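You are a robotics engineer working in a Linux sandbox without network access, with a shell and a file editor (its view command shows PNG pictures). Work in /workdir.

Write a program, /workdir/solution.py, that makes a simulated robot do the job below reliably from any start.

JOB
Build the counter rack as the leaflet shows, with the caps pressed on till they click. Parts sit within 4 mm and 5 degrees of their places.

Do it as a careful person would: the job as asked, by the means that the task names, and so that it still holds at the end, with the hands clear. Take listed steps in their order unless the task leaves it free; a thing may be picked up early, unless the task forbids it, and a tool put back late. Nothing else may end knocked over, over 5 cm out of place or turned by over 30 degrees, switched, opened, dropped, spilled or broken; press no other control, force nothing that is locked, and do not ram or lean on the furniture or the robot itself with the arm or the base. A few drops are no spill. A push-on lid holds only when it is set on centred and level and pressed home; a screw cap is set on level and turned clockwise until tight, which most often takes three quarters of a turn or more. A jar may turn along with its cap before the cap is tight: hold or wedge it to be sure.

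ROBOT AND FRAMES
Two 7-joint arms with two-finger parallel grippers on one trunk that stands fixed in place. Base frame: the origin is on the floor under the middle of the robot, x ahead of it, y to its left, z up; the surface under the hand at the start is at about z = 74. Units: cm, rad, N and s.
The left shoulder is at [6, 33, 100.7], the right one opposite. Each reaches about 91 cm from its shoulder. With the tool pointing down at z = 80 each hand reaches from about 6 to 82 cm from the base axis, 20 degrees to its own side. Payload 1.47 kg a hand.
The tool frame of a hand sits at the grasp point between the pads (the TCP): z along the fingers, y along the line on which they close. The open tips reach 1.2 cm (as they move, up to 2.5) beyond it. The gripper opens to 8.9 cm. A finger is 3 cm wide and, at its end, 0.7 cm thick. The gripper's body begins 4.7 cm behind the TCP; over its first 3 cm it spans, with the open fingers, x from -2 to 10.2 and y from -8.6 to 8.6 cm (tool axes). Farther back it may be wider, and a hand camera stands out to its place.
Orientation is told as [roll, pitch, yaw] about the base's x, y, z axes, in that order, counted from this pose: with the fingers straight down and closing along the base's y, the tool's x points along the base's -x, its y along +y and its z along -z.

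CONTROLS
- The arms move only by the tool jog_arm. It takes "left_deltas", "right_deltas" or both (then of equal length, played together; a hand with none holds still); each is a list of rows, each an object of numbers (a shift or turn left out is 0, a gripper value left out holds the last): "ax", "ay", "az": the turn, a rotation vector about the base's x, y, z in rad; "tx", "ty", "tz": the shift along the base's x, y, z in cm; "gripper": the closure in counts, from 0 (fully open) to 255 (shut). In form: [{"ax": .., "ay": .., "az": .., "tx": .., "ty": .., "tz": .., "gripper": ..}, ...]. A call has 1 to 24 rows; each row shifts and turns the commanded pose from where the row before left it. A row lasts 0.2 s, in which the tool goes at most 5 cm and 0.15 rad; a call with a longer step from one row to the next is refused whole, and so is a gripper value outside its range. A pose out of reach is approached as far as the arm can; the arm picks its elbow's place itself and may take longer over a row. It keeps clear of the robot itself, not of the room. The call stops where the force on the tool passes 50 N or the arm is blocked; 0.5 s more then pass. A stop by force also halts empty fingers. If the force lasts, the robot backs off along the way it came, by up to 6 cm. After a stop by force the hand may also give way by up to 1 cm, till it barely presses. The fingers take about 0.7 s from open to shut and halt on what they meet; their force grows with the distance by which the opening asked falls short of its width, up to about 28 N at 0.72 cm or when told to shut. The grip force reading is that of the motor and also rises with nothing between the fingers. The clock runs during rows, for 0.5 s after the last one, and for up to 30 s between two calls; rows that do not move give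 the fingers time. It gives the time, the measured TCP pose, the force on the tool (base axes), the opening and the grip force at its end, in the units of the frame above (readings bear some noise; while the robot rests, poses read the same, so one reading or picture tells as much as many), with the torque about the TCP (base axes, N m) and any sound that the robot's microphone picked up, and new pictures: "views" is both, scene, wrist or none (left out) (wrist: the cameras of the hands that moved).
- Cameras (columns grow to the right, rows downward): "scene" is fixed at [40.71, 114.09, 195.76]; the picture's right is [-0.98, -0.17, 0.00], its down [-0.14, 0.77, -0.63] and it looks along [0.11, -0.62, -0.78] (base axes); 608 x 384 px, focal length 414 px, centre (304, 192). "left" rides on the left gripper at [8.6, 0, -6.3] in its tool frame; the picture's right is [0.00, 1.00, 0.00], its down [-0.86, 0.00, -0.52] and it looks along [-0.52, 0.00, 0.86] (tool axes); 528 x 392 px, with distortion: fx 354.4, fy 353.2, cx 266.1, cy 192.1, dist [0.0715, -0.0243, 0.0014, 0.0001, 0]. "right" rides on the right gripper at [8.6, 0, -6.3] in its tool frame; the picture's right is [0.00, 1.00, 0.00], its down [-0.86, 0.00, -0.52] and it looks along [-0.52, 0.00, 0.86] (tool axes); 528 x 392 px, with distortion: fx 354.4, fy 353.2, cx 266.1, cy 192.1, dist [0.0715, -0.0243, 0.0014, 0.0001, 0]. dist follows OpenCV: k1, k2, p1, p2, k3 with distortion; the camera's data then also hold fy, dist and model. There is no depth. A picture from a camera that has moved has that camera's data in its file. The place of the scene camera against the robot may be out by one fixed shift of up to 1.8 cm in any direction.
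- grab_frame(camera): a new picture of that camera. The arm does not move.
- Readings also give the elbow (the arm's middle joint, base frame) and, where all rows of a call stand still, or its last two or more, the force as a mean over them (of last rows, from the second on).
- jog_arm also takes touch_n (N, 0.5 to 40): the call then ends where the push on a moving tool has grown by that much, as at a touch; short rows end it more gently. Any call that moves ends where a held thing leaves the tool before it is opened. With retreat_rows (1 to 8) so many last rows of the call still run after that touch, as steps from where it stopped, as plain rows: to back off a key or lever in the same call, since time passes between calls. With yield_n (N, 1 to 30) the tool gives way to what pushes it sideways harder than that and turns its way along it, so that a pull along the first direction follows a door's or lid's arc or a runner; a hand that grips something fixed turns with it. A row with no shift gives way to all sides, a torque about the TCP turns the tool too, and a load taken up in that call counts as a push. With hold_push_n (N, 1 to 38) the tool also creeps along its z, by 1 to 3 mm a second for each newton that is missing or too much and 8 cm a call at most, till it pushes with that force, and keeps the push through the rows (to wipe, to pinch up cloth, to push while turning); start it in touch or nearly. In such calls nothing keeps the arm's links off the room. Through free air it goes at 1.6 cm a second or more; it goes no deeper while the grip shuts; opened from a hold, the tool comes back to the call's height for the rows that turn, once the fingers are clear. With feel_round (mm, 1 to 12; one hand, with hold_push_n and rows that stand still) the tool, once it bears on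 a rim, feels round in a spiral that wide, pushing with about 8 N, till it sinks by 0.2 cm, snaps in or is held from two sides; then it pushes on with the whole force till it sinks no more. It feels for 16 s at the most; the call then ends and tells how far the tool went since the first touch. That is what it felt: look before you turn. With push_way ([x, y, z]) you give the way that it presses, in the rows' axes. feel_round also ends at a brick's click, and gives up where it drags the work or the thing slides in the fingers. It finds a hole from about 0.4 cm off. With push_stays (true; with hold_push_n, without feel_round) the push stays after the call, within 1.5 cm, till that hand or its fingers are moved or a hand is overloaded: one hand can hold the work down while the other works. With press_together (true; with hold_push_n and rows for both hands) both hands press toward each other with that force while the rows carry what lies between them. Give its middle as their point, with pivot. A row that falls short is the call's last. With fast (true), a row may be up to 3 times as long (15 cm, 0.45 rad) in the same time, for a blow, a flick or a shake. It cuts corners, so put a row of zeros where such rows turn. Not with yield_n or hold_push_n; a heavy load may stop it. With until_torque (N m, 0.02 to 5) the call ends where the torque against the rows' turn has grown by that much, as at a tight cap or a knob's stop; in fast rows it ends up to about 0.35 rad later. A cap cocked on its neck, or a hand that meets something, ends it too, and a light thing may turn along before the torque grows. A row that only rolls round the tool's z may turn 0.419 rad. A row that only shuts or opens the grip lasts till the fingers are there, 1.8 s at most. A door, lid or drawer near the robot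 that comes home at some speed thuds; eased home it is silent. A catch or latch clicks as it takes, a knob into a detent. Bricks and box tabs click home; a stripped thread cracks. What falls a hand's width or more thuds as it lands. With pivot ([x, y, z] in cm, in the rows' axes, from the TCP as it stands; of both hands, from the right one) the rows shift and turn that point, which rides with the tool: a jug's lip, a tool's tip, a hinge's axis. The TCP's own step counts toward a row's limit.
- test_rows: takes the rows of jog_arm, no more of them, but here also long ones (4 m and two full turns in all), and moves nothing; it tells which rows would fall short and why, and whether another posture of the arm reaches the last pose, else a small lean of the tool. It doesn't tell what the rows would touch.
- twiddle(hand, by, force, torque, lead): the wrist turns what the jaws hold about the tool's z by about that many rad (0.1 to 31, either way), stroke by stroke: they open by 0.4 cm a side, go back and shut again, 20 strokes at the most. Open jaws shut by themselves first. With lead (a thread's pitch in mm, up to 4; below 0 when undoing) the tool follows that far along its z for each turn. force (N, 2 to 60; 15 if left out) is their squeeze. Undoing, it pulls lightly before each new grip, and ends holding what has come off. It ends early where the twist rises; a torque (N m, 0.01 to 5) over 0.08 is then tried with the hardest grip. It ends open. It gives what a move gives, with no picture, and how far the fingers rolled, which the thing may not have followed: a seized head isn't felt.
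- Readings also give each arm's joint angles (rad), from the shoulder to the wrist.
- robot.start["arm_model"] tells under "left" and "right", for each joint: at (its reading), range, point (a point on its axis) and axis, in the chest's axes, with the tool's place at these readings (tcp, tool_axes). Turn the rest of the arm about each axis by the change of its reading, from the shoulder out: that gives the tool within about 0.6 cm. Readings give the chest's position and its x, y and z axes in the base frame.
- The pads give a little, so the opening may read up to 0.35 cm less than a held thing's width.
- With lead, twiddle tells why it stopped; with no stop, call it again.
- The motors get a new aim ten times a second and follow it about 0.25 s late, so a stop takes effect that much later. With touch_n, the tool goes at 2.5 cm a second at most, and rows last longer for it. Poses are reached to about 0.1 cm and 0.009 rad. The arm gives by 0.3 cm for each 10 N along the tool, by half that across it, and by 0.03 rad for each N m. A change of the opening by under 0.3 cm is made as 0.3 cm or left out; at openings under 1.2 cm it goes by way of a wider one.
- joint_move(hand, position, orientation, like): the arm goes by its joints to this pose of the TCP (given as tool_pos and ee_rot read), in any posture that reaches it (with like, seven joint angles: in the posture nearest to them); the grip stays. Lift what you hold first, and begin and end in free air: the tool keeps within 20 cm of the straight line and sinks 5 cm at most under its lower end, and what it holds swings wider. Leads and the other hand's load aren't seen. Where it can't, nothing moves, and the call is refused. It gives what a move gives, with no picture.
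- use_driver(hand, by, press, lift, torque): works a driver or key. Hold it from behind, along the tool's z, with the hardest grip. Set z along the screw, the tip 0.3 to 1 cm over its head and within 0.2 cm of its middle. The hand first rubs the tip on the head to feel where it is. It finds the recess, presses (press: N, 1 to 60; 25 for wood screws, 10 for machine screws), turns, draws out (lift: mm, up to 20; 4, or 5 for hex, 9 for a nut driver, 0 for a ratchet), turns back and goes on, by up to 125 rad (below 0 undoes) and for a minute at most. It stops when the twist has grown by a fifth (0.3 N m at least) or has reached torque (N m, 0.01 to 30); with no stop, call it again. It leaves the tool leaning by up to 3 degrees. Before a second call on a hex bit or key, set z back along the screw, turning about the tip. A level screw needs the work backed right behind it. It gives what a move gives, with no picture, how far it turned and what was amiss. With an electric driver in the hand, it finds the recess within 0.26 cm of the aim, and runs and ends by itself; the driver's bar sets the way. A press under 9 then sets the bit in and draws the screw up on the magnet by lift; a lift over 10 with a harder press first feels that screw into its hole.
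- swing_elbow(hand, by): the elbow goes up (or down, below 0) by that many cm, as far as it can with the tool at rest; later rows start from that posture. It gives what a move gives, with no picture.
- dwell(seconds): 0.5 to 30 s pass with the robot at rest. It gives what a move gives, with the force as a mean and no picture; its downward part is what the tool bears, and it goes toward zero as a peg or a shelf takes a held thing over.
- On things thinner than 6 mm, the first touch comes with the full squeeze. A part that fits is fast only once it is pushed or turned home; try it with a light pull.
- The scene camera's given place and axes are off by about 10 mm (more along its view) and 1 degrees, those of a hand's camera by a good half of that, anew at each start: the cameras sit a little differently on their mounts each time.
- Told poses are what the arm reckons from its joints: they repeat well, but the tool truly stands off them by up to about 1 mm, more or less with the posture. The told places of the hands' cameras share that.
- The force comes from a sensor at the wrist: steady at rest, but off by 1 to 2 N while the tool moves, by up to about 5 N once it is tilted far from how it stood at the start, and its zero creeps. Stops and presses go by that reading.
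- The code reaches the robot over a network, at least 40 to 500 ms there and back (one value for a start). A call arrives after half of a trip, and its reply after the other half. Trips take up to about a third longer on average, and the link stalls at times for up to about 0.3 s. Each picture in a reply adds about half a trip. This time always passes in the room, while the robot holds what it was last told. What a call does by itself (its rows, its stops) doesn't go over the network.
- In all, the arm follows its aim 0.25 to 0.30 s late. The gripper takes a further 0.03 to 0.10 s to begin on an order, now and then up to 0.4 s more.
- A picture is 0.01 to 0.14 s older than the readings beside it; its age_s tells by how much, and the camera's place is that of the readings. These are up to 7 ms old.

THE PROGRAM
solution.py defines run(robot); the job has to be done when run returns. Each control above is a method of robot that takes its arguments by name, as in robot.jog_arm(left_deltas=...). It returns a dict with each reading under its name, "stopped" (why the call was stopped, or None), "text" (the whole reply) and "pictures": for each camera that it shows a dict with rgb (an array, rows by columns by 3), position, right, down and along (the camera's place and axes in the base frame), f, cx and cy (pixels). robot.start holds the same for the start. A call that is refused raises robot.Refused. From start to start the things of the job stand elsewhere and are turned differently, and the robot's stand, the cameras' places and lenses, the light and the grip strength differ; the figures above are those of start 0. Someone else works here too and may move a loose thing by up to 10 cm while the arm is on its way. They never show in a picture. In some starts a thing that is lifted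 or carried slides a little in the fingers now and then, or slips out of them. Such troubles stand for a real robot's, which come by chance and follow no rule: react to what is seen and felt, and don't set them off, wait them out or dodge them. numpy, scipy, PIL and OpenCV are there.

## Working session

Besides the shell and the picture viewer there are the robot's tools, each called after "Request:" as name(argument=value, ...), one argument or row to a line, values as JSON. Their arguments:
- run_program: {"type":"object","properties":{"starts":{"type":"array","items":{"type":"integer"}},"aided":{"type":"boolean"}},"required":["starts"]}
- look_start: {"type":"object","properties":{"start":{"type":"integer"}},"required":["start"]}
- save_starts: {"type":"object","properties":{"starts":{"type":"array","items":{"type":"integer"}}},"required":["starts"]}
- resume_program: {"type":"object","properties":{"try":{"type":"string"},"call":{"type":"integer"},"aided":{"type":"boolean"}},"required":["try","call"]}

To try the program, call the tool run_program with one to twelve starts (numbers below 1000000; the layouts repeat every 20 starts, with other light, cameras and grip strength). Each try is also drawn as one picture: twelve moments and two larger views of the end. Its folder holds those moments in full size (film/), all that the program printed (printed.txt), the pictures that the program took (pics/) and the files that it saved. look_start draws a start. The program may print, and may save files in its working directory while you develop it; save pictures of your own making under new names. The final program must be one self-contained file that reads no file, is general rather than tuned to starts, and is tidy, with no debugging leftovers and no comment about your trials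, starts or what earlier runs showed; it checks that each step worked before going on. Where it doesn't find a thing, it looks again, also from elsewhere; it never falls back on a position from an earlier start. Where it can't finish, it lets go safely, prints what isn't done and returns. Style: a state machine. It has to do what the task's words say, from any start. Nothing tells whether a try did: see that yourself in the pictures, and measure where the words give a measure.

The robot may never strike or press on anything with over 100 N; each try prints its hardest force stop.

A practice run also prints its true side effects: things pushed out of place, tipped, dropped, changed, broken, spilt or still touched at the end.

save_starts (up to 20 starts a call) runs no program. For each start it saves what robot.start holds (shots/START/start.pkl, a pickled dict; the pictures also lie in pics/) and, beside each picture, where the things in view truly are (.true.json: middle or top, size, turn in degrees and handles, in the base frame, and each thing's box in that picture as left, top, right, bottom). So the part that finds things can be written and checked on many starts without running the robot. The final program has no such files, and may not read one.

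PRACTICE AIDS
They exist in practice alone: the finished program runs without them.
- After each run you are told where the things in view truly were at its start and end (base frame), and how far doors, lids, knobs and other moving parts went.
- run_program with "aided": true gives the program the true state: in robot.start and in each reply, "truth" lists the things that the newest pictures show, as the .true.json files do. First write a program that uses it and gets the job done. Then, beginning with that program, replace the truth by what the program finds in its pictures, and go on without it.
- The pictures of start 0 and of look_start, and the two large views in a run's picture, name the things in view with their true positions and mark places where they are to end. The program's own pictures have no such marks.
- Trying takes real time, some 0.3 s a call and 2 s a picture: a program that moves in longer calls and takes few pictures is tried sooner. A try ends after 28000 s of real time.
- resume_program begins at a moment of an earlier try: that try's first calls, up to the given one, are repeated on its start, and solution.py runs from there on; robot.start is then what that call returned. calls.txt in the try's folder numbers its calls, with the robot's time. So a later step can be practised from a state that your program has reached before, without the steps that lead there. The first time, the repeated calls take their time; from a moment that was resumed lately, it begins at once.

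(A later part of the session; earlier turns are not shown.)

```bash
cd /workdir && cat dev/src/70_sight.py dev/src/72_skills.py
```

```text
# --------------------------------------------------------------------------------------
# Looking: over the whole table, at a part ahead of the hand, and at the work
# --------------------------------------------------------------------------------------

STATIONS = np.array([((32, 10, 128), (60, 6, 78)), ((62, 12, 126), (66, -4, 78)), ((42, 26, 134), (46, 22, 78)),
                     ((68, 26, 128), (68, 40, 78)), ((54, 66, 126), (64, 36, 78)), ((30, 44, 130), (60, 46, 78))], float)
INVENTORY = {DECK: 2, BEAM: 4, HOLDER: 1, LEAFLET: 1, UPRIGHT: 4, CAP: 4}
LOOKING_OPENING = 1.5
CLOSE_REACHES = (16, 6, 2)


def tour(cell, stray):
    """Pictures of the table from high over it, each hand on its own side, up to so far off the stations."""
    views = []
    for arm in cell.arms:
        if arm.load:
            continue
        arm.set_opening(LOOKING_OPENING)
        for eye, target in STATIONS * (1, arm.side, 1):
            eye = eye + stray * cell.random.uniform((-1, -1, -0.5), (1, 1, 0.2))
            if go_to_best(arm, viewing_tools(eye, target, 12)):
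                views.append(arm.look())
    return views


def eyes_round(cell, target, distances, elevations, count):
    """Camera places on all sides of a point."""
    azimuth, elevation, distance = cell.random.uniform(*zip((0, 360), elevations, distances), (count, 3)).T
    return target + distance[:, None] * (heading(azimuth * DEG) * np.cos(elevation * DEG)[:, None] + np.outer(np.sin(elevation * DEG), Z))


def share_in_sight(eyes, points, blockers):
    """For each camera place, the share of the points that nothing hides."""
    hidden = np.zeros((len(points), len(eyes)), bool)
    for frame, boxes in blockers:
        back = inverse(frame)
        hidden |= [pierces(point, apply(back, eyes), boxes) for point in apply(back, points)]
    return 1 - hidden.mean(0)


def look_round(cell, target, count):
    """Pictures of one spot from several sides."""
    views = []
    for arm in itertools.islice(itertools.cycle(arm for arm in cell.arms if not arm.load), count):
        eyes = eyes_round(cell, target, (30, 40), (45, 85), 60)
        costs = 6 * (1 - share_in_sight(eyes, target + 6 * CORNERS[1::2] * (1, 1, 0.2), cell.blockers(None)))
        for view in views:
            costs += 6 * ramp(norm(eyes - view.frame[:3, 3]), 22.0, 5.0)
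        if go_to_best(arm, viewing_tools(eyes, target, 4), np.repeat(costs, 4)):
            views.append(arm.look())
    return views


def find_plinth(cell, views):
    """Finds the plinth and sets the cameras' mountings right on it."""
    guesses = usual_guesses(Chart(views), PLINTH)
    if not guesses:
        raise Setback("the plinth is not to be seen")
    frame = max(guesses, key=lambda guess: guess[0])[1][0]
    plinth = Part(PLINTH, fit_pose(views, PLINTH, frame, on_table(1.0, 0.05), reaches=(14, 8)).frame)
    calibrate(views, [plinth], cell.parts, (16, 10, 6, 3, 2))
    if not still_there(cell, plinth, views):
        raise Setback("the plinth is not to be seen")
    return plinth


def still_there(cell, part, views):
    """Refits a part; false if the pictures show its place without it."""
    freedom = on_table(0.3, 0.03) if part.level else any_way(0.2, 0.02)
    fit = fit_pose(views, part.shape, part.frame, freedom, cell.blockers(part), (4, 2))
    if fit.support > GOOD_SUPPORT:
        part.frame = fit.frame
    return fit.support > 0.8 * GOOD_SUPPORT or fit.count < 15


def missing(cell, shape):
    return INVENTORY[shape] - sum(part.shape is shape for part in cell.parts)


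def take_stock(cell, views):
    """Adds the parts that the pictures show and that were not known yet."""
    chart = Chart(views, tall=[part for part in cell.parts if part.done and part.shape is not PLINTH])
    for shape in INVENTORY:
        if missing(cell, shape):
            cell.parts += find(views, shape, missing(cell, shape), cell.parts, chart=chart)
            if shape in (BEAM, CAP):
                calibrate(views, [part for part in cell.parts if part.level and part.shape not in (LEAFLET, HOLDER)],
                          cell.parts, (4, 2))


def slid(part, distances):
    """The part's frame and, if it is long and thin, that frame slid along its length."""
    if part.shape not in (UPRIGHT, BEAM):
        return [part.frame]
    along = part.frame[:3, np.argmax(np.diff(part.shape.bounds))]
    return [part.frame] + [shifted(part.frame, sign * distance * along) for distance in distances for sign in (-1, 1)]


def sight_loose(arm, part):
    """Refits the part that the hand hovers before."""
    standing = part.shape is UPRIGHT and abs(part.frame[2, 2]) > 0.5
    freedom = on_table(0.5, 0.06) if part.level else any_way(0.25, 0.02)
    fit = best_fit([arm.look()], part.shape, slid(part, () if standing else (1.5, 3.0, 4.5, 6.0)), freedom,
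                   arm.cell.blockers(part), CLOSE_REACHES)
    if fit.support < GOOD_SUPPORT:
        raise Lost(part, "is no longer where it was")
    part.frame = fit.frame


def in_hand(arm):
    """How the load may be off in the fingers: it slides and swivels between the pads, and a thin wall sags."""
    shape = arm.load.shape
    sag = 0.05 if shape is DECK else 0.015
    freedom = np.kron(np.eye(2), arm.tool[:3, :3]) @ np.diag([0.35, 0.12, 0.35, sag, 0.06, sag])
    if is_askew(arm):
        freedom = np.column_stack([freedom, np.r_[0, 0, 0, 0.15 * arm.load.frame[:3, 2]]])
    return Unknown(arm.load, freedom, arm.tool[:3, 3])


def is_askew(arm):
    """Whether the load is held by its edges and not by two faces."""
    return np.abs(arm.grip[1, :3]).max() < math.cos(9 * DEG) and arm.load.shape is not DECK


def sight_load(arm, views):
    """Refits the load in the fingers."""
    part, freedom, centre = in_hand(arm)
    fit = best_fit(views, part.shape, slid(part, (0.8, 1.6)), freedom, arm.cell.blockers(part), CLOSE_REACHES, centre)
    if fit.support > 0.8 * GOOD_SUPPORT:
        arm.hold(part, fit.frame)
    return fit


def sight_work(arm, place):
    """Refits the load together with the things that it has to fit, from both hands' pictures."""
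    views = [arm.look(), arm.other.look()]
    sight_load(arm, views[:1])
    adjust(views, [in_hand(arm), *(bearer.play() for bearer in place.bearers)], arm.cell.parts, (8, 4, 2), (0.1, 0.2))
    arm.hold(arm.load, arm.load.frame)


def sight_seated(arm, place):
    """Refits a part that has been let go in its place, together with the things that bear it."""
    views, part = [arm.look(), arm.other.look()], place.part
    unknowns = [Unknown(part, any_way(0.4, 0.03), part.centre), *(bearer.play() for bearer in place.bearers)]
    adjust(views, unknowns, arm.cell.parts, (8, 4, 2), (0.15, 0.2))
    if fit_pose(views, part.shape, part.frame, any_way(0.05, 0.005), arm.cell.blockers(part), (2,)).support < 0.8 * GOOD_SUPPORT:
        raise Lost(part, f"did not stay in place as the {place.name}")


def post_observer(worker, place, coming):
    """Brings the other hand's camera to where it sees the fit well, and from another side than the worker's."""
    cell, observer = worker.cell, worker.other
    frame = [step.frame for step in place.way_in(place.goal()) if step.look][-1]
    tool, points = frame @ inverse(worker.grip), apply(frame, place.key_points())
    target = points.mean(0)
    eyes = eyes_round(cell, target, 0.9 * norm(points - target).max() + np.array([18.0, 32.0]), (12, 70), 500)
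    eyes = eyes[norm(eyes - observer.kinematics.shoulder) < 76]
    balls = link_balls(*worker.kinematics.frames(coming[1]))[0]
    blockers = [*cell.blockers(worker.load), (tool, hand_boxes(worker.opening)),
                (pose(), balls[:, :, None] + LINK_RADII[:, None, None] * (-1, 1))]
    own_ray = unit(apply(tool, CAMERA[:3, 3]) - target)
    costs = (10 * (1 - share_in_sight(eyes, points, blockers)) + 4 * (unit(eyes - target) @ own_ray) ** 2
             + 0.1 * norm(eyes - target))
    observer.set_opening(LOOKING_OPENING)
    return any(go_to_best(observer, viewing_tools(eyes[batch], target, 6), np.repeat(costs[batch], 6), coming)
               for batch in np.array_split(np.argsort(costs), 3))
# --------------------------------------------------------------------------------------
# Skills: taking up, handing over, fitting in, setting down
# --------------------------------------------------------------------------------------

SEATED = 0.32
PRESS_FORCE = 28.0


def widest_opening(space, tool, width):
    """The widest opening that the hand has room for on its way to the grasp."""
    tools = np.array([backed(tool, distance) for distance in np.linspace(0, HOVER, 7)])
    openings = width + np.array([3.6, 2.8, 2.0, 1.5, FINGER_ROOM])
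    gaps = np.array([space.hand_gaps(tools, hand_solid(width + 0.9, opening)).min() for opening in openings])
    return openings[np.argmax(gaps >= min(0.5, gaps[-1] - 0.01))]


def pinched_frame(arm, part, tool):
    """Where the part is once the fingers have centred it; the opening tells whether they have turned it too."""
    spins = np.arange(-45, 46, 3 if part.shape in (UPRIGHT, CAP) and abs(tool[2, 1]) < 0.1 else 45) * DEG
    turned_tools = pose(rotation=turn(np.outer(spins, Z))) @ tool
    widths = np.abs(turned_tools[:, :3, 1]) @ np.diff(part.shape.hull[0])[:, 0]
    return arm.tool @ inverse(turned_tools[np.argmin(np.abs(widths - arm.opening) + 0.3 * np.abs(spins))])


def grasp(arm, part, tool, width):
    """Moves in from the hover and shuts the fingers on the part."""
    opening = arm.opening
    arm.advance(backed(part.frame @ tool, 0.6 * HOVER))
    arm.advance(part.frame @ tool)
    arm.set_opening(0.0)
    narrowest = min(width, np.diff(part.shape.hull[0]).min() if part.shape is not CAP else CAP_WIDTH)
    if not max(0.4 * narrowest, narrowest - 0.45) < arm.opening < width + 0.5:
        arm.set_opening(opening)
        raise Lost(part, "was not between the fingers")
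    arm.hold(part, pinched_frame(arm, part, tool) if part.shape in (UPRIGHT, CAP) else arm.tool @ inverse(tool))


def take_up(pick):
    _, arm, part, tool, width, joints = pick
    aim = part.frame @ tool
    go_to_start(arm, postures_along(arm, joints, [aim, raised(aim, LIFT)]))
    arm.set_opening(widest_opening(arm.cell.space(arm), aim, width))
    sight_loose(arm, part)
    if norm((part.frame @ tool - aim)[:3, 3]) > 1.0:
        raise Lost(part, "has been shifted")
    grasp(arm, part, tool, width)
    arm.way_back = [raised(arm.tool, LIFT)]
    arm.withdraw()
    sight_load(arm, [arm.look()])


def hand_over(giver, tool, width, postures):
    taker, part = giver.other, giver.load
    go_to_start(giver, [postures[0]])
    taker.set_opening(width + 2.0)
    taker.travel(postures[1])
    views = [giver.look(), taker.look()]
    sight_load(giver, views[:1])
    adjust(views, [in_hand(giver)], giver.cell.parts, (8, 4, 2), (0.25, 0.05))
    giver.hold(part, part.frame)
    grasp(taker, part, tool, width)
    taker.way_back = []
    giver.let_go(2.0)
    giver.way_back = [backed(giver.tool, HOVER)]
    giver.withdraw()
    sight_load(taker, [taker.look()])


def carrying(arm, frame):
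    """The tool pose that brings the load to a frame."""
    return frame @ inverse(arm.grip)


def bring_in(arm, place, first=0):
    """Takes the load along the way into its place, and lines it up by sight at the steps that ask for it."""
    for number, step in list(enumerate(place.way_in(place.goal())))[first:]:
        arm.advance(carrying(arm, place.way_in(place.goal())[number].frame))
        for _ in range(3 if step.look else 0):
            sight_work(arm, place)
            aim = place.way_in(place.goal())[number].frame
            off = place.misfit(arm.load.frame, aim)
            arm.jog(carrying(arm, aim))
            if off < 0.25:
                break


def lower(arm, place, drop):
    """Lowers the load till it bears on something, or to so far over its seat."""
    arm.way_back.append(arm.tool)
    arm.jog(carrying(arm, raised(place.goal(), drop if drop else -0.3)), touch=5.0, step=0.3)


def seat(arm, place, drop):
    """Lowers the load into its place; if it catches on the way, lifts it and lines it up anew."""
    last_look = max(number for number, step in enumerate(place.way_in(place.goal())) if step.look)
    bring_in(arm, place)
    for _ in range(3):
        lower(arm, place, drop)
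        if place.shape is CAP:
            press_home(arm)
        sight_work(arm, place)
        if place.misfit(arm.load.frame, raised(place.goal(), drop)) < SEATED:
            return
        arm.jog(arm.way_back.pop(), touch=15.0)
        sight_work(arm, place)
        arm.jog(carrying(arm, place.way_in(place.goal())[-1].frame))
    raise Setback(f"the {place.name} does not go in")


def press_home(arm):
    arm.play_rows([{}] * 12, hold_push_n=PRESS_FORCE, push_way=[0.0, 0.0, -1.0])
    print("pressed", arm.cell.clicks)


def release(arm, place):
    """Lets go and leaves the place."""
    arm.way_back = way_out(place, arm.tool)[::-1]
    arm.let_go(FINGER_ROOM)
    arm.jog(arm.way_back.pop(), touch=15.0)


def start_placing(arm, place, plan):
    """The arm's postures from the start of the way in to the end of the way out."""
    arm.hold(arm.load, arm.load.frame @ inverse(plan.symmetry))
    seated = carrying(arm, raised(place.goal(), plan.drop))
    tools = [carrying(arm, step.frame) for step in place.way_in(place.goal())[1:]]
    return postures_along(arm, plan.joints, [*tools, seated, *way_out(place, seated)])


def insert(arm, place, plan):
    part, postures = arm.load, start_placing(arm, place, plan)
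    go_to_start(arm, postures)
    if not post_observer(arm, place, postures):
        raise Setback(f"the {arm.other.name} hand has no view of the {place.name}")
    seat(arm, place, plan.drop)
    release(arm, place)
    place.part, part.done, part.frame = part, True, place.goal()
    sight_seated(arm, place)
    arm.withdraw()
    if place.misfit(part.frame, place.goal()) > SEATED:
        raise Lost(part, f"does not sit right as the {place.name}")


def set_down(arm, spot, plan):
    part = arm.load
    go_to_start(arm, start_placing(arm, spot, plan))
    sight_load(arm, [arm.look()])
    bring_in(arm, spot)
    lower(arm, spot, 0.0)
    release(arm, spot)
    part.frame = spot.goal()
    sight_loose(arm, part)
    arm.withdraw()
```

```bash
cd /workdir && cat dev/src/80_machine.py dev/log.py dev/common.py dev/mock.py dev/ed.py dev/sl
```

```text
# --------------------------------------------------------------------------------------
# The state machine
# --------------------------------------------------------------------------------------

MOST_SETBACKS, MOST_STEPS = 30, 400


class State(Enum):
    SURVEY = auto()
    CHOOSE = auto()
    PICK = auto()
    ROUTE = auto()
    HAND_OVER = auto()
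    INSERT = auto()
    SET_DOWN = auto()
    RECOVER = auto()
    INSPECT = auto()
    GIVE_UP = auto()
    END = auto()


class Job:
    """Each state is a method that does its work and returns the next state."""

    def __init__(self, robot):
        self.cell = Cell(robot)
        self.stages, self.last_seen, self.cleared, self.stranded = [], [], [], {}
        self.pick_plan = self.handover = self.plan = None
        self.clearing = False
        self.setbacks = self.unrest = self.surveys = 0

    def run(self):
        state = State.SURVEY
        for steps in itertools.count():
            if state is State.END:
                return
            if self.setbacks > MOST_SETBACKS or steps > MOST_STEPS:
                state = State.GIVE_UP
            try:
                state = getattr(self, state.name.lower())()
            except (Setback, Lost) as trouble:
                print(f"{state.name}: {trouble}")
                self.setbacks, self.unrest = self.setbacks + 1, self.unrest + 1
                if isinstance(trouble, Lost):
                    self.forget(trouble.part)
                state = State.RECOVER

    # What the states ask about the job

    @property
    def places(self):
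        return [place for stage in self.stages for place in stage]

    @property
    def place(self):
        """The first place that is still empty."""
        return next((place for place in self.places if not place.part), None)

    @property
    def carrier(self):
        return next((arm for arm in self.cell.arms if arm.load), None)

    def loose(self, *shapes):
        return [part for part in self.cell.parts if part.shape in shapes and not part.done]

    def rack_to_come(self, shape):
        """The parts that will have been added by the time that the last one of this shape is in."""
        last = max(number for number, place in enumerate(self.places) if place.shape is shape)
        return [Part(place.shape, place.goal()) for place in self.places[:last + 1] if not place.part]

    def is_stranded(self, part):
        """Whether the growing rack would put the part out of reach."""
        if part not in self.stranded:
            gone = self.loose(UPRIGHT, part.shape) if part.shape is not CAP else self.loose(*RESTS)
            self.stranded[part] = not np.isfinite(best_pick(self.cell, part, None, gone, self.rack_to_come(part.shape)).cost)
        return self.stranded[part]

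    def plan_clearing(self, part):
        """Plans to move the part to a free spot, or first another that is in its way; false if neither can be done."""
        if part in self.cleared:
            return False
        self.pick_plan, self.clearing = best_pick(self.cell, part, unrest=self.unrest), True
        if not np.isfinite(self.pick_plan.cost):
            others = [other for other in self.loose(*RESTS) if other is not part and other not in self.cleared]
            picks = (best_pick(self.cell, other, unrest=self.unrest) for other in obstructions(self.cell, part, others))
            self.pick_plan = next((pick for pick in picks if np.isfinite(pick.cost)), None)
        return self.pick_plan is not None

    def forget(self, part):
        """Strikes off a part whose whereabouts are no longer known."""
        self.last_seen.append(part.centre * (1, 1, 0) + TABLE * Z)
        self.cell.parts = [other for other in self.cell.parts if other is not part]
        for arm in self.cell.arms:
            if arm.load is part:
                arm.load = None
        for place in self.places:
            if place.part is part:
                place.part = None

    # The states

    def survey(self):
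        cell = self.cell
        cell.unseen = [UNSEEN]
        try:
            views = tour(cell, 8.0 if self.surveys else 0.0)
            for spot in self.last_seen[-2:]:
                views += look_round(cell, spot, 3)
        finally:
            cell.unseen, self.surveys = [], self.surveys + 1
        if not self.stages:
            plinth = find_plinth(cell, views)
            plinth.done = True
            cell.parts.append(plinth)
            self.stages = rack_stages(plinth)
        for part in self.loose(*INVENTORY):
            if not any(arm.load is part for arm in cell.arms) and not still_there(cell, part, views):
                cell.parts.remove(part)
        take_stock(cell, views)
        if any(missing(cell, shape) for shape in RESTS) and self.surveys % 3:
            raise Setback("not every part has been found")
        self.last_seen, self.surveys = [], 3
        return State.ROUTE if self.carrier else State.CHOOSE

    def choose(self):
        cell, place = self.cell, self.place
        if not place:
            return State.INSPECT
        candidates = self.loose(place.shape)
        if not candidates:
            return State.SURVEY
        stranded = sorted(filter(self.is_stranded, self.loose(*RESTS)), key=lambda part: part in candidates)
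        urgent = [stranded.pop()] if stranded and stranded[-1] in candidates else []
        if any(self.plan_clearing(part) for part in stranded):
            return State.PICK
        onward = onward_costs(cell, place)
        if not any(np.isfinite(costs).any() for costs in onward.values()):
            near_by = sorted(self.loose(*RESTS), key=lambda part: norm(part.centre - place.goal()[:3, 3]))
            if any(self.plan_clearing(part) for part in near_by):
                return State.PICK
            raise Setback(f"there is no way in for the {place.name}")
        for parts in (urgent, candidates):
            picks = [best_pick(cell, part, onward, unrest=self.unrest) for part in parts]
            if any(np.isfinite(pick.cost) for pick in picks):
                self.pick_plan, self.clearing = min(picks, key=lambda pick: pick.cost), False
                return State.PICK
            if any(self.plan_clearing(part) for part in parts):
                return State.PICK
        self.last_seen.append(candidates[0].centre)
        raise Setback(f"no {place.shape.name} is within reach")

    def pick(self):
        take_up(self.pick_plan)
        self.stranded.pop(self.pick_plan.part, None)
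        self.cleared += [self.pick_plan.part] * self.clearing
        return State.ROUTE

    def route(self):
        arm = self.carrier
        if self.clearing or arm.load.shape is not self.place.shape:
            return State.SET_DOWN
        self.plan = plan_placing(arm, [self.place])[0]
        direct = np.inf if is_askew(arm) else self.plan.cost
        if direct > HANDOVER_COST + 3.0 and arm.load.shape in (UPRIGHT, BEAM):
            self.handover = plan_handover(arm, onward_costs(self.cell, self.place), direct - 2.0, self.unrest)
            if self.handover:
                return State.HAND_OVER
        return State.INSERT if np.isfinite(direct) else State.SET_DOWN

    def hand_over(self):
        hand_over(self.carrier, *self.handover[1:])
        return State.ROUTE

    def insert(self):
        place = self.place
        insert(self.carrier, place, self.plan)
        print(f"The {place.name} is in.")
        self.unrest, self.cleared = 0, []
        return State.CHOOSE

    def set_down(self):
        arm = self.carrier
        shape = arm.load.shape
        onward = onward_costs(self.cell, self.place) if shape is self.place.shape and not self.clearing else None
        set_down(arm, *plan_set_down(arm, self.rack_to_come(shape) if shape in [p.shape for p in self.places if not p.part] else [], onward))
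        return State.CHOOSE

    def recover(self):
        for arm in self.cell.arms:
            arm.withdraw()
        if self.last_seen or not self.stages or self.surveys % 3:
            return State.SURVEY
        self.clearing |= self.unrest % 3 == 0
        return State.ROUTE if self.carrier else State.CHOOSE

    def inspect(self):
        for arm in self.cell.arms:
            park(arm)
        print("The rack is built.")
        return State.END

    def give_up(self):
        print("Not done:", ", ".join(place.name for place in self.places if not place.part) or "the whole rack")
        return State.END


def run(robot):
    Job(robot).run()
# ---- development logging (not part of the final program)
import pickle as _pk, time as _tm, functools as _ft, os as _os
np.set_printoptions(precision=2, suppress=True, linewidth=200)
_LOG = None
_REC = []
_NOW = {"t": 0.0, "n": 0}
def _log(*a):
    global _LOG
    _LOG = _LOG or open("log.txt", "w")
    print(f"[{_NOW['n']} {_NOW['t']:.0f}s]", *a, file=_LOG, flush=True)
_call = Cell.call
def _logged_call(self, control, **kw):
    _NOW["n"] += 1
    real = self.robot
    class Spy:
        Refused = real.Refused
        def __getattr__(s, name):
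            def f(**k):
                r = getattr(real, name)(**k)
                _NOW["t"] = r.get("t", _NOW["t"]); _NOW["last"] = r
                if name == "grab_frame": _NOW["pic"] = r
                else:
                    h = k.get("hand") or ("left" if "left_deltas" in k else "right")
                    rows = k.get(h + "_deltas", [])
                    tot = np.array([sum(x.get(q, 0) for x in rows) for q in ROW_KEYS])
                    extra = [l for l in r["text"].split("\n") if not l.startswith(("left_", "right_", "chest", "t:"))]
                    _log("   ", name, h, len(rows), tot if rows else "", rows[0].get("gripper", "") if rows else "", "->", np.array(r[h + "_tool_pos"]), "F", np.array(r[h + "_contact_force"]), "op", r[h + "_opening"], "STOP " + str(r["stopped"]) if r["stopped"] else "", "|".join(extra)[:400])
                return r
            return f
    self.robot = Spy()
    try: return _call(self, control, **kw)
    finally: self.robot = real
Cell.call = _logged_call
_look = Arm.look
def _logged_look(self):
    v = _look(self)
    r = _NOW["pic"]; p = dict(r["pictures"][self.name]); 
    _os.makedirs("rec", exist_ok=True)
    v.number = _NOW["n"]
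    _pk.dump(dict(h=self.name, pic=p, blockers=v.blockers, truth=r.get("truth"), error=self.camera.error, tone=self.camera.table_tone,
                  parts=[(q.shape.name, q.frame, q.done) for q in self.cell.parts],
                  arms={a.name: dict(tool=a.tool, opening=a.opening, joints=a.joints, grip=a.grip, load=self.cell.parts.index(a.load) if a.load else None) for a in self.cell.arms}),
             open(f"rec/{_NOW['n']}.pkl", "wb"))
    _log("    look", self.name)
    return v
Arm.look = _logged_look
_NAMES = {"rack upright": UPRIGHT, "rack beam": BEAM, "rack deck": DECK, "upright cap": CAP, "rack plinth": PLINTH}
def _err(part):
    T = [t for t in (_NOW.get("pic", {}).get("truth") or []) if _NAMES.get(t["name"]) is part.shape]
    if not T: return ""
    c = apply(part.frame, part.shape.bounds.mean(1))
    t = min(T, key=lambda t: norm(c - t["centre"]))
    return f"err {c - t['centre']} tilt {math.acos(min(1, abs(part.frame[2, 2]))) / DEG:.1f}/{t['tilt']}"
def _delta(a, b):
    s, w = difference(a, b); return f"d {s} {w / DEG}"
def _wrap(name, before=None, after=None):
    f = globals()[name]
    @_ft.wraps(f)
    def g(*a, **k):
        memo = before(*a, **k) if before else None
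        r = f(*a, **k)
        if after: after(memo, r, *a, **k)
        return r
    globals()[name] = g
_wrap("best_fit", after=lambda m, r, *a, **k: _NOW.update(fit=r))
_wrap("sight_loose", lambda arm, part: part.frame, lambda m, r, arm, part: _log("  loose", part.shape.name, _delta(m, part.frame), "sup %.2f n %d" % _NOW["fit"][1:3], _err(part)))
_wrap("sight_load", lambda arm, v: arm.load.frame, lambda m, r, arm, v: _log("  load", _delta(m, arm.load.frame), "sup %.2f n %d" % r[1:3], _err(arm.load)))
_wrap("sight_work", lambda arm, place: (arm.load.frame, place.goal()), lambda m, r, arm, place: _log("  work: load", _delta(m[0], arm.load.frame), "goal", _delta(m[1], place.goal()), "to goal", _delta(arm.load.frame, place.goal()), _err(arm.load), _err(place.bearers[0].part)))
_wrap("sight_seated", after=lambda m, r, arm, place: _log("  seated", _delta(place.goal(), place.part.frame), "misfit %.2f" % place.misfit(place.part.frame, place.goal()), _err(place.part)))
_wrap("take_up", lambda p: _log("  pick", p.arm.name, p.part.shape.name, p.part.centre, "cost %.1f" % p.cost, "at", p.tool[:3, 3], "z", p.tool[:3, 2], "y", p.tool[:3, 1], p.width))
_wrap("hand_over", lambda g, tool, w, q: _log("  handover from", g.name, "at", tool[:3, 3], "z", tool[:3, 2], "y", tool[:3, 1]))
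_wrap("insert", lambda arm, place, plan: _log("  insert", arm.name, place.name, "cost %.1f drop %.1f" % (plan.cost, plan.drop)))
_wrap("set_down", lambda arm, spot, plan: _log("  set down", arm.name, spot.rest[:3, 3], spot.rest[2, :3], "cost %.1f" % plan.cost))
for _s in State:
    if _s is not State.END:
        def _mk(f, nm):
            def g(self):
                _log(nm); _NOW["job"] = self
                try: return f(self)
                except (Setback, Lost) as e:
                    _log("!!", nm, e, _NOW.get("fit", [0, 0, 0])[1:3]); raise
            return g
        setattr(Job, _s.name.lower(), _mk(getattr(Job, _s.name.lower()), _s.name))
import pickle, json, numpy as np, cv2
def load(s): return pickle.load(open(f'/workdir/shots/{s}/start.pkl','rb'))
def truth(s):
    out=[]
    for c in ['scene','left','right']:
        for t in json.load(open(f'/workdir/shots/{s}/pics/000_{c}.true.json'))['things']:
            if not any(o['name']==t['name'] and o['centre']==t['centre'] for o in out): out.append(t)
    return sorted(out,key=lambda t:t['name'])
def save(name,rgb): cv2.imwrite(f'/workdir/tmp/{name}.png',np.ascontiguousarray(rgb[...,::-1]))
def recs(n):
    import glob
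    return pickle.load(open(glob.glob(f'/workdir/runs/{n:03d}_*/rec.pkl')[0],'rb'))
def sheet(name,ims,cols=3,k=1.0):
    h=max(i.shape[0] for i in ims); w=max(i.shape[1] for i in ims)
    L=[np.pad(i,((0,h-i.shape[0]),(0,w-i.shape[1]),(0,0))) for i in ims]
    while len(L)%cols: L.append(L[0]*0)
    a=np.vstack([np.hstack(L[i:i+cols]) for i in range(0,len(L),cols)])
    if k!=1: a=cv2.resize(a,None,fx=k,fy=k,interpolation=cv2.INTER_CUBIC if k>1 else cv2.INTER_AREA)
    save(name,a)
def true_parts(T):
    """(shape, frame) from truth list; lying uprights are skipped"""
    import lib as L
    out=[]
    for t in T:
        sh={'rack upright':L.UPRIGHT,'rack beam':L.BEAM,'rack deck':L.DECK,'upright cap':L.CAP,'rack plinth':L.PLINTH,'upright holder':L.HOLDER}.get(t['name'])
        if sh is None or t['tilt']>3: continue
        R=L.turn(L.Z*(t['yaw']+90*(sh is L.HOLDER))*L.DEG)
        out.append((sh,L.pose(np.array(t['centre'])-R@sh.bounds.mean(1),R)))
    return out
def tool_of(state,h):
    import lib as L
    return L.pose(state[h+'_tool_pos'],L.Rotation.from_euler('xyz',state[h+'_ee_rot']).as_matrix()@L.TOOL_DOWN)
def view_of(r,cams):
    import lib as L
    h=r['h']; fb=L.finger_boxes(r['state'][h+'_opening'])[:8].copy(); fb[...,0]-=.1; fb[...,1]+=.1
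    return L.View(r['pic'],cams[h],[(tool_of(r['state'],h),fb)])
def overlay(view,parts,k=2,gamma=0.7,crop=None):
    import lib as L
    im=cv2.resize((255*(view.rgb/255)**gamma).astype(np.uint8),None,fx=k,fy=k,interpolation=cv2.INTER_CUBIC)
    for p in parts:
        i,P,o,ol=L.visible_edges(view,p.shape,p.frame,[q.blocker for q in parts if q is not p])
        for (u,v),a in zip((view.project(P)+.5)*k-.5,ol):
            cv2.circle(im,(int(u*16),int(v*16)),16,(255,0,0) if a else (255,255,0),-1,cv2.LINE_AA,4)
    if crop is not None:
        x0,y0,x1,y1=crop; im=im[int(y0*k):int(y1*k),int(x0*k):int(x1*k)]
    return im
def measure_faces(views,parts,shape,reach=3,blur=0.8):
    """offsets of each box face from the edge residuals"""
    import lib as L
    n=len(shape.boxes)*6; A=np.eye(n)*1e-2; b=np.zeros(n); D=[]
    for p in parts:
        if p.shape is not shape: continue
        for v in views:
            t=L.trace(v,shape,p.frame,[q.blocker for q in parts if q is not p],reach)
            if not t: continue
            t=L.Trace(*[x[~shape.printed[t.index]] for x in t]); J=np.zeros((len(t.index),n)); g=t.slopes@p.frame[:3,:3]
            for k in range(2):
                N=shape.normals[t.index,k]; ax=np.abs(N).argmax(1); side=(N.sum(1)>0).astype(int)
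                J[np.arange(len(ax)),shape.owner[t.index]*6+ax*2+side]=g[np.arange(len(ax)),ax]
            D.append((J,t.offsets,t.weights))
    J,O,W=[np.vstack(x) for x in zip(*D)]; x=np.zeros(n)
    for bl in np.geomspace(reach/2,blur,10):
        s,a,_=L.associate(O,W,J@x,bl); H=(J.T*s)@J+np.eye(n)*10; x=np.linalg.solve(H,(J.T*s)@a)
    return shape.boxes+x.reshape(-1,3,2),np.sqrt(np.diag(np.linalg.inv(H))).reshape(-1,3,2)
def survey(s):
    import glob
    return pickle.load(open(sorted(glob.glob(f'/workdir/runs/00[678]_start{s}/rec.pkl'))[-1],'rb'))
def survey_views(s):
    import lib as L
    cams={'left':L.Camera(),'right':L.Camera()}
    return [L.View(r['pic'],cams[r['h']],r['blockers']) for r in survey(s)]
def found_parts(s):
    """parts as detected in the recorded survey, or from the truth where there is none"""
    import lib as L, os
    SH={x.name:x for x in (L.PLINTH,L.UPRIGHT,L.BEAM,L.DECK,L.CAP,L.HOLDER,L.LEAFLET)}
    if os.path.exists(f'/workdir/tmp/found{s}.pkl'): return [L.Part(SH[n],f) for n,f in pickle.load(open(f'/workdir/tmp/found{s}.pkl','rb'))]
    P=[L.Part(*p) for p in true_parts(truth(s))]
    if not any(p.shape is L.PLINTH for p in P): P.append(L.Part(L.PLINTH,L.pose((71,10,74),L.turn(-L.Z*np.pi/2))))
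    P=[L.Part(p.shape,p.shape.resting(p.frame,74.)) for p in P]
    ref=found_parts(14); d=[p for p in P if p.shape is L.PLINTH][0].centre-ref[0].centre
    return P+[L.Part(p.shape,L.shifted(p.frame,d*(1,1,0))) for p in ref if p.shape in (L.LEAFLET,L.HOLDER) and not any(q.shape is p.shape for q in P)]
class Rec:
    """a recorded look: .view, .parts, .arms, .truth"""
    def __init__(s,run,n,cams=None):
        import lib as L, glob
        d=pickle.load(open(glob.glob(f'/workdir/runs/{run}/rec/{n}.pkl')[0],'rb')); s.d=d; s.h=d['h']
        SH={x.name:x for x in (L.PLINTH,L.UPRIGHT,L.BEAM,L.DECK,L.CAP,L.HOLDER,L.LEAFLET)}
        cam=(cams or {}).get(s.h) or L.Camera()
        if not cams or s.h not in cams: cam.error=d['error']; cam.table_tone=d['tone']
        if cams is not None: cams[s.h]=cam
        s.view=L.View(d['pic'],cam,d['blockers']); s.truth=d['truth']; s.arms=d['arms']; s.parts=[]
        for nm,f,done in d['parts']:
            s.parts.append(L.Part(SH[nm],f)); s.parts[-1].done=done
def show(run,ns,k=1.5,cols=2,name='a',gamma=.7):
    sheet(name,[overlay(r.view,r.parts,k=k,gamma=gamma) for r in (Rec(run,n) for n in ns)],cols)
def job_at(run,n,robot=None):
    """a Job with the beliefs of a recorded look"""
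    import lib as L
    r=Rec(run,n)
    class R: start=load(int(run.split('start')[1])%20); Refused=Exception
    j=L.Job(robot or R()); c=j.cell; c.unseen=[]; c.parts=r.parts
    for a in c.arms:
        d=r.arms[a.name]; a.tool,a.opening,a.joints,a.grip=d['tool'],d['opening'],d['joints'],d['grip']; a.pinch=a.opening
        a.load=None if d['load'] is None else c.parts[d['load']]
    j.stages=L.rack_stages([p for p in c.parts if p.shape is L.PLINTH][0])
    for pl in j.places:
        pl.part=next((p for p in c.parts if p.done and p.shape is pl.shape and L.norm(p.centre-L.apply(pl.goal(),p.shape.middle))<1.2),None)
    return j
"""planner-only run: perfect perception, kinematic robot.  mock.py [-v] [-dP] layouts"""
import sys,time,traceback,io,contextlib; sys.path.insert(0,'/workdir/dev')
from common import *; import lib as L; from lib import *
np.set_printoptions(precision=2,suppress=True,linewidth=200)
V='-v' in sys.argv; DROP=float(next((a[2:] for a in sys.argv if a.startswith('-d')),0))
class R:
    class Refused(Exception): pass
    def __init__(s,n):
        s.start=load(n); s.st={k:v for k,v in s.start.items() if k!='pictures'}; s.hint=0; s.rng=np.random.default_rng(n); s.t=0; s.pics=0
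    def K(s,h): return s.job.cell.arms[h=='right'].kinematics
    def set(s,h,q):
        T=s.K(h).forward(q); s.st[h+'_joint angles']=q; s.st[h+'_tool_pos']=T[:3,3]; s.st[h+'_ee_rot']=Rotation.from_matrix(T[:3,:3]@TOOL_DOWN).as_euler('xyz')
    def reply(s,text=''): return dict(s.st,stopped=None,text=text)
    def joint_move(s,hand,position,orientation,like):
        s.set(hand,np.array(like)); s.t+=3.5
        a=s.job.cell.arms[hand=='right']
        if a.load and s.rng.random()<DROP: s.st[hand+'_opening']=0.; s.lost.append((a.load.shape,np.array(position))); LOG.append('DROP')
        return s.reply()
    def jog_arm(s,left_deltas=None,right_deltas=None,**kw):
        h='left' if left_deltas else 'right'; rows=left_deltas or right_deltas; q=np.array(s.st[h+'_joint angles']); T=s.K(h).forward(q); s.t+=.7
        for r in rows:
            d=np.array([r.get(k,0.) for k in ROW_KEYS]); T=pose(T[:3,3]+d[:3],turn(d[3:])@T[:3,:3]); s.t+=max(.2,norm(d[:3])/2.5)
            q,e=s.K(h).follow(q,T[None],6); q=q[0]
            if e[0]>.15 or s.K(h).slack(q)<0: LOG.append('SHORT%.1f'%e[0])
            if 'gripper' in r: s.st[h+'_opening']=s.hint if r['gripper']==255 else FULL_OPENING*(1-r['gripper']/255)
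        s.set(h,q); return s.reply('click' if 'hold_push_n' in kw else '')
class Vw:
    def __init__(s,arm): s.frame=arm.tool@CAMERA
def look(arm): arm.cell.robot.pics+=1; return Vw(arm)
L.Arm.look=look
L.find_plinth=lambda cell,views: next(p for p in cell.robot.P if p.shape is PLINTH)
L.still_there=lambda *a: True
def stock(cell,views):
    r=cell.robot; cell.parts+=[p for p in r.P if p.shape is not PLINTH]; r.P=[]
    for sh,at in r.lost:
        rests=[sh.alike[k][:3,:3] for k in range(len(sh.alike))] if sh in (CAP,BEAM) else RESTS[sh][-3:]
        for k in range(500):
            Rr=turn(Z*r.rng.uniform(0,7))@rests[r.rng.integers(len(rests))]
            c=at+r.rng.normal(0,3+k/20,3); c[0]=max(c[0],34)
            f=sh.resting(pose(c-Rr@sh.middle,Rr),TABLE)
            if body_gaps(f[None],solid(pose(),sh.hull),merged([solid(*p.blocker) for p in cell.parts]))[0]>.1: break
        cell.parts.append(Part(sh,f)); LOG.append(str(cell.parts[-1].centre[:2].round())+str(f[2,:3].round()))
    r.lost=[]
L.take_stock=stock; L.adjust=lambda *a,**k: None
for n in [k for k in dir(L) if k.startswith('sight_')]: setattr(L,n,lambda *a,**k: True)
g=L.grasp
def grasp(arm,part,tool,width,*a): arm.cell.robot.hint=width; return g(arm,part,tool,width,*a)
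L.grasp=grasp
def tag(name,f):
    o=getattr(L,name)
    def w(*a,**k):
        LOG.append(f(*a,**k))
        if V: print(LOG[-1],file=sys.stderr)
        return o(*a,**k)
    setattr(L,name,w)
tag('take_up',lambda p:'|%s%s%.0f'%(p.part.shape.name[0],p.arm.name[0].upper(),p.cost)); tag('hand_over',lambda *a:'H'); tag('set_down',lambda *a:'S'); tag('insert',lambda a,p,pl:'i%.0f'%pl.cost+('^%.1f'%pl.drop if pl.drop else ''))
for s in [int(a) for a in sys.argv[1:] if a[0]!='-']:
    LOG=[]; r=R(s); r.P=found_parts(s); r.lost=[]; t=time.time(); r.job=Job(r); out=io.StringIO()
    try:
        with contextlib.redirect_stdout(out): r.job.run()
    except Exception: traceback.print_exc()
    msgs=[l for l in out.getvalue().split('\n') if l and not l.endswith('is in.') and not l.startswith('pressed') and 'slipped' not in l]
    print(s,'cpu %.0fs robot %.0fs pics %d'%(time.time()-t,r.t,r.pics),''.join(x if x[0] in '|HSi' else ' '+x+' ' for x in LOG),msgs[:6],msgs[6:][-1:],flush=True)
def sub(f,a,b,n=1):
    p='/workdir/dev/src/'+f if not f.startswith('/') else f; s=open(p).read(); assert a in s,(f,a); open(p,'w').write(s.replace(a,b,n))
def cut(f,a,b,new):
    """replace from the start of a up to (not including) b; b None = end of file"""
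    p='/workdir/dev/src/'+f; s=open(p).read(); i=s.index(a); j=len(s) if b is None else s.index(b,i+1); open(p,'w').write(s[:i]+new+s[j:])
#!/bin/bash
# short log: sl RUN FROM TO [width]
awk -v a=$2 -v b=$3 '{n=substr($1,2)+0; if(n>=a&&n<=b)print}' /workdir/runs/$1/log.txt | grep -v "look \|\] ROUTE\|\] CHOOSE\|\] PICK\|\] INSERT\|\] RECOVER" | sed -e 's/ *\(left\|right\) joints allow.*//' -e 's/the force on the tool changed.*/touch/' -e 's/  */ /g' -e 's/\[ /[/g' -e 's/-0\.\([] ]\)/0\1/g' -e 's/0\.\([] ]\)/0\1/g' -e 's/ \]/]/g' | cut -c1-${4:-190}
```

```bash
cd /workdir && for r in 008_start9 008_start0 008_start12 008_start2; do echo == $r; grep -n '!!' runs/$r/log.txt | cut -c1-150 | awk -F'!!' '{k=substr($2,1,60); if(k!=p)print; p=k}'; done; dev/sl 008_start12 205 222; sed -n 210,218p runs/008_start12/calls.txt | cut -c1-260
```

```text
== 008_start9
142:[101 160s] !! INSERT the far right upright does not go in (np.float64(0.685234442368795), np.float64(61.800000000000004))
247:[168 253s] !! INSERT the near left upright does not go in (np.float64(0.8957068138784384), np.float64(14.0))
446:[293 407s] !! INSERT joint_move was refused: it found no way there; nothing moved (np.float64(0.5207060667914947), np.float64(46.400000000000006))
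602:[393 550s] !! INSERT the lower far beam does not go in (np.float64(0.6853883694991287), np.float64(17.599999999999998))
670:[438 613s] !! INSERT the lower far beam does not go in (np.float64(0.6757833811673792), np.float64(17.599999999999998))
800:[530 774s] !! INSERT the right hand touched something (np.float64(0.9427055964749552), np.float64(12.0))
860:[569 825s] !! INSERT the lower near beam does not go in (np.float64(0.8948182757702833), np.float64(10.0))
961:[639 934s] !! INSERT the lower near beam does not go in (np.float64(0.7488300119568994), np.float64(12.0))
971:[645 950s] !! SET_DOWN there is no spot to set the beam down (np.float64(0.7488300119568994), np.float64(12.0))
== 008_start0
29:[27 44s] !! SURVEY not every part has been found (np.float64(0.8099409915497524), np.float64(115.2))
139:[105 196s] !! INSERT the upright slipped out of the fingers (np.float64(0.6398900921680842), np.float64(61.800000000000004))
174:[137 248s] !! SURVEY not every part has been found (np.float64(0.18819764635887912), np.float64(822.4000000000001))
326:[246 452s] !! HAND_OVER joint_move was refused: it found no way there; nothing moved (np.float64(0.6434265935243451), np.float64(33.4))
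427:[313 567s] !! INSERT joint_move was refused: it found no way there; nothing moved (np.float64(0.8042793472037012), np.float64(12.0))
443:[319 574s] !! SET_DOWN there is no spot to set the beam down (np.float64(0.8042793472037012), np.float64(12.0))
== 008_start12
143:[102 164s] !! INSERT the far right upright does not go in (np.float64(0.6541147758029274), np.float64(55.2))
252:[170 242s] !! SET_DOWN joint_move was refused: it found no way there; nothing moved (np.float64(0.6543254262990036), np.float64(55.2))
329:[219 323s] !! INSERT joint_move was refused: it found no way there; nothing moved (np.float64(0.6609935621068646), np.float64(14.0))
480:[314 456s] !! INSERT the near right upright does not go in (np.float64(0.570555539844531), np.float64(30.0))
746:[485 696s] !! INSERT the lower far beam does not go in (np.float64(0.839957225567498), np.float64(12.0))
771:[504 734s] !! HAND_OVER the beam was not between the fingers (np.float64(0.8933078657826526), np.float64(12.0))
811:[541 791s] !! SURVEY not every part has been found (np.float64(0.20378778412833282), np.float64(476.0))
943:[639 957s] !! INSERT the lower far beam does not go in (np.float64(0.7173335672856219), np.float64(18.0))
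1015:[687 1031s] !! PICK the beam has been shifted (np.float64(0.40353729544313965), np.float64(32.0))
1059:[724 1094s] !! PICK the beam has been shifted (np.float64(0.3532041716348791), np.float64(31.6))
1077:[739 1127s] !! SURVEY not every part has been found (np.float64(0.6194383238482692), np.float64(313.4))
1105:[760 1186s] !! PICK the beam was not between the fingers (np.float64(0.32812757657358815), np.float64(36.0))
1124:[776 1219s] !! SURVEY not every part has been found (np.float64(0.24827737690418325), np.float64(163.40000000000003))
1141:[790 1257s] !! SURVEY not every part has been found (np.float64(0.21162282571498278), np.float64(229.20000000000005))
1166:[808 1307s] !! PICK the beam has been shifted (np.float64(0.4086874986574235), np.float64(31.6))
1183:[822 1337s] !! SURVEY not every part has been found (np.float64(0.39376460771477706), np.float64(189.20000000000002))
1207:[839 1383s] !! PICK the beam has been shifted (np.float64(0.3730002543975998), np.float64(30.0))
1237:[862 1436s] !! PICK the beam was not between the fingers (np.float64(0.3425748472393579), np.float64(36.0))
1265:[883 1487s] !! PICK the beam has been shifted (np.float64(0.4093460452576313), np.float64(31.6))
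1290:[901 1527s] !! PICK the beam has been shifted (np.float64(0.38771490281399024), np.float64(34.0))
1314:[918 1564s] !! PICK the beam has been shifted (np.float64(0.3663078118191106), np.float64(30.0))
1331:[932 1596s] !! SURVEY not every part has been found (np.float64(0.32409201293500006), np.float64(271.0))
1348:[946 1633s] !! SURVEY not every part has been found (np.float64(0.42661849954796716), np.float64(134.20000000000002))
1384:[973 1701s] !! INSERT joint_move was refused: it found no way there; nothing moved (np.float64(0.9035513461268945), np.float64(20.0))
== 008_start2
249:[172 322s] !! INSERT the near right upright does not go in (np.float64(0.7192127774453607), np.float64(60.800000000000004))
463:[312 550s] !! INSERT the lower near beam does not go in (np.float64(0.07302025409516925), np.float64(17.0))
569:[385 673s] !! INSERT the lower near beam does not go in (np.float64(0.8095626888962406), np.float64(12.0))
593:[402 708s] !! INSERT the right hand touched something (np.float64(0.9387164318375975), np.float64(12.0))
658:[446 798s] !! INSERT the right hand touched something (np.float64(0.876633337298657), np.float64(12.0))
687:[467 847s] !! HAND_OVER joint_move was refused: it found no way there; nothing moved (np.float64(0.6795040503281601), np.float64(28.0))
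883:[598 1080s] !! INSERT the upper far beam does not go in (np.float64(0.9049381833037249), np.float64(16.0))
990:[672 1208s] !! INSERT the upper far beam does not go in (np.float64(0.5790248938024162), np.float64(10.6))
1012:[688 1240s] !! HAND_OVER the right hand touched something (np.float64(0.02826944280882188), np.float64(6.4))
1018:[690 1245s] !! SET_DOWN there is no spot to set the beam down (np.float64(0.02826944280882188), np.float64(6.4))
[205 300s] seated d [-0.03 -0.09 -0.08] [-0.05 0.1 0.08] misfit 0.13 err [-0.08 0 -0.03] tilt 0.1/0
[206 301s] jog_arm left 1 [-0.06 0.01 -0.01 0 0 0] -> [68.85 -3.02 97.71] F [-0.9 1.6 0.5] op 3.13
[206 301s] pick left upright [74.76 61.79 84.75] cost 4.5 at [-0.71 0 12.21] z [0.71 0 -0.71] y [0 1. 0] 2.0
[207 304s] joint_move left 0 -> [81.61 17.72 119.64] F [-0.9 2.1 0.3] op 3.13 
[208 307s] joint_move left 0 -> [75.2 55.37 91.87] F [0.7 0.5 -0.1] op 3.13 
[209 309s] jog_arm left 1 [0 0 0 0 0 0] 94 -> [75.14 55.44 91.89] F [0.9 0.7 -0.1] op 5.64
[210 309s] loose upright d [-0.08 -0.47 0] [0 0 -0.06] sup 0.65 n 28 err [-0.06 -0.18 0.05] tilt 0.0/0
[211 311s] jog_arm left 3 [-0.19 1.79 -2.29 0 0 0] -> [75.01 57.27 89.6] F [0.5 0.6 -0.4] op 5.64
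[212 314s] jog_arm left 5 [-0.28 3.34 -3.39 0 0 0] -> [74.67 60.65 86.15] F [0.5 0 0.4] op 5.64
[213 316s] jog_arm left 1 [0 0 0 0 0 0] 255 -> [74.68 60.62 86.19] F [0.6 0.1 0.4] op 2.01
[214 318s] jog_arm left 3 [0 0 4.5 0 0 0] -> [74.69 60.61 90.65] F [0.7 0.5 -1.5] op 2.01
[215 318s] load d [0.02 0.17 -0.78] [1.17 -0.03 0] sup 0.66 n 14 err [0.01 -0.25 -0.79] tilt 0.8/0
[215 318s] insert left near left upright cost 1.5 drop 0.0
[216 320s] joint_move left 0 -> [71.95 58.15 95.39] F [0.5 0.2 -0.8] op 2.01 
[218 323s] joint_move right 0 -> [43.11 -48.89 115.87] F [0.4 0.1 -0.3] op 1.53 
[219 323s] !! INSERT joint_move was refused: it found no way there; nothing moved (np.float64(0.6609935621068646), np.float64(14.0))
[219 323s] insert left near left upright cost 1.2 drop 0.0
[221 325s] joint_move right 0 -> [43.99 -47.63 116.19] F [0.5 -0.1 0.1] op 1.53 
[222 325s] !! INSERT joint_move was refused: it found no way there; nothing moved (np.float64(0.6609935621068646), np.float64(14.0))
[222 325s] insert left near left upright cost 1.2 drop 0.0
210 314.1 s jog_arm
211 315.5 s jog_arm
212 318.1 s jog_arm
213 318.4 s grab_frame
214 320.1 s joint_move
215 322.9 s joint_move
216 324.7 s joint_move
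217 327.2 s joint_move
218 330.6 s joint_move
```

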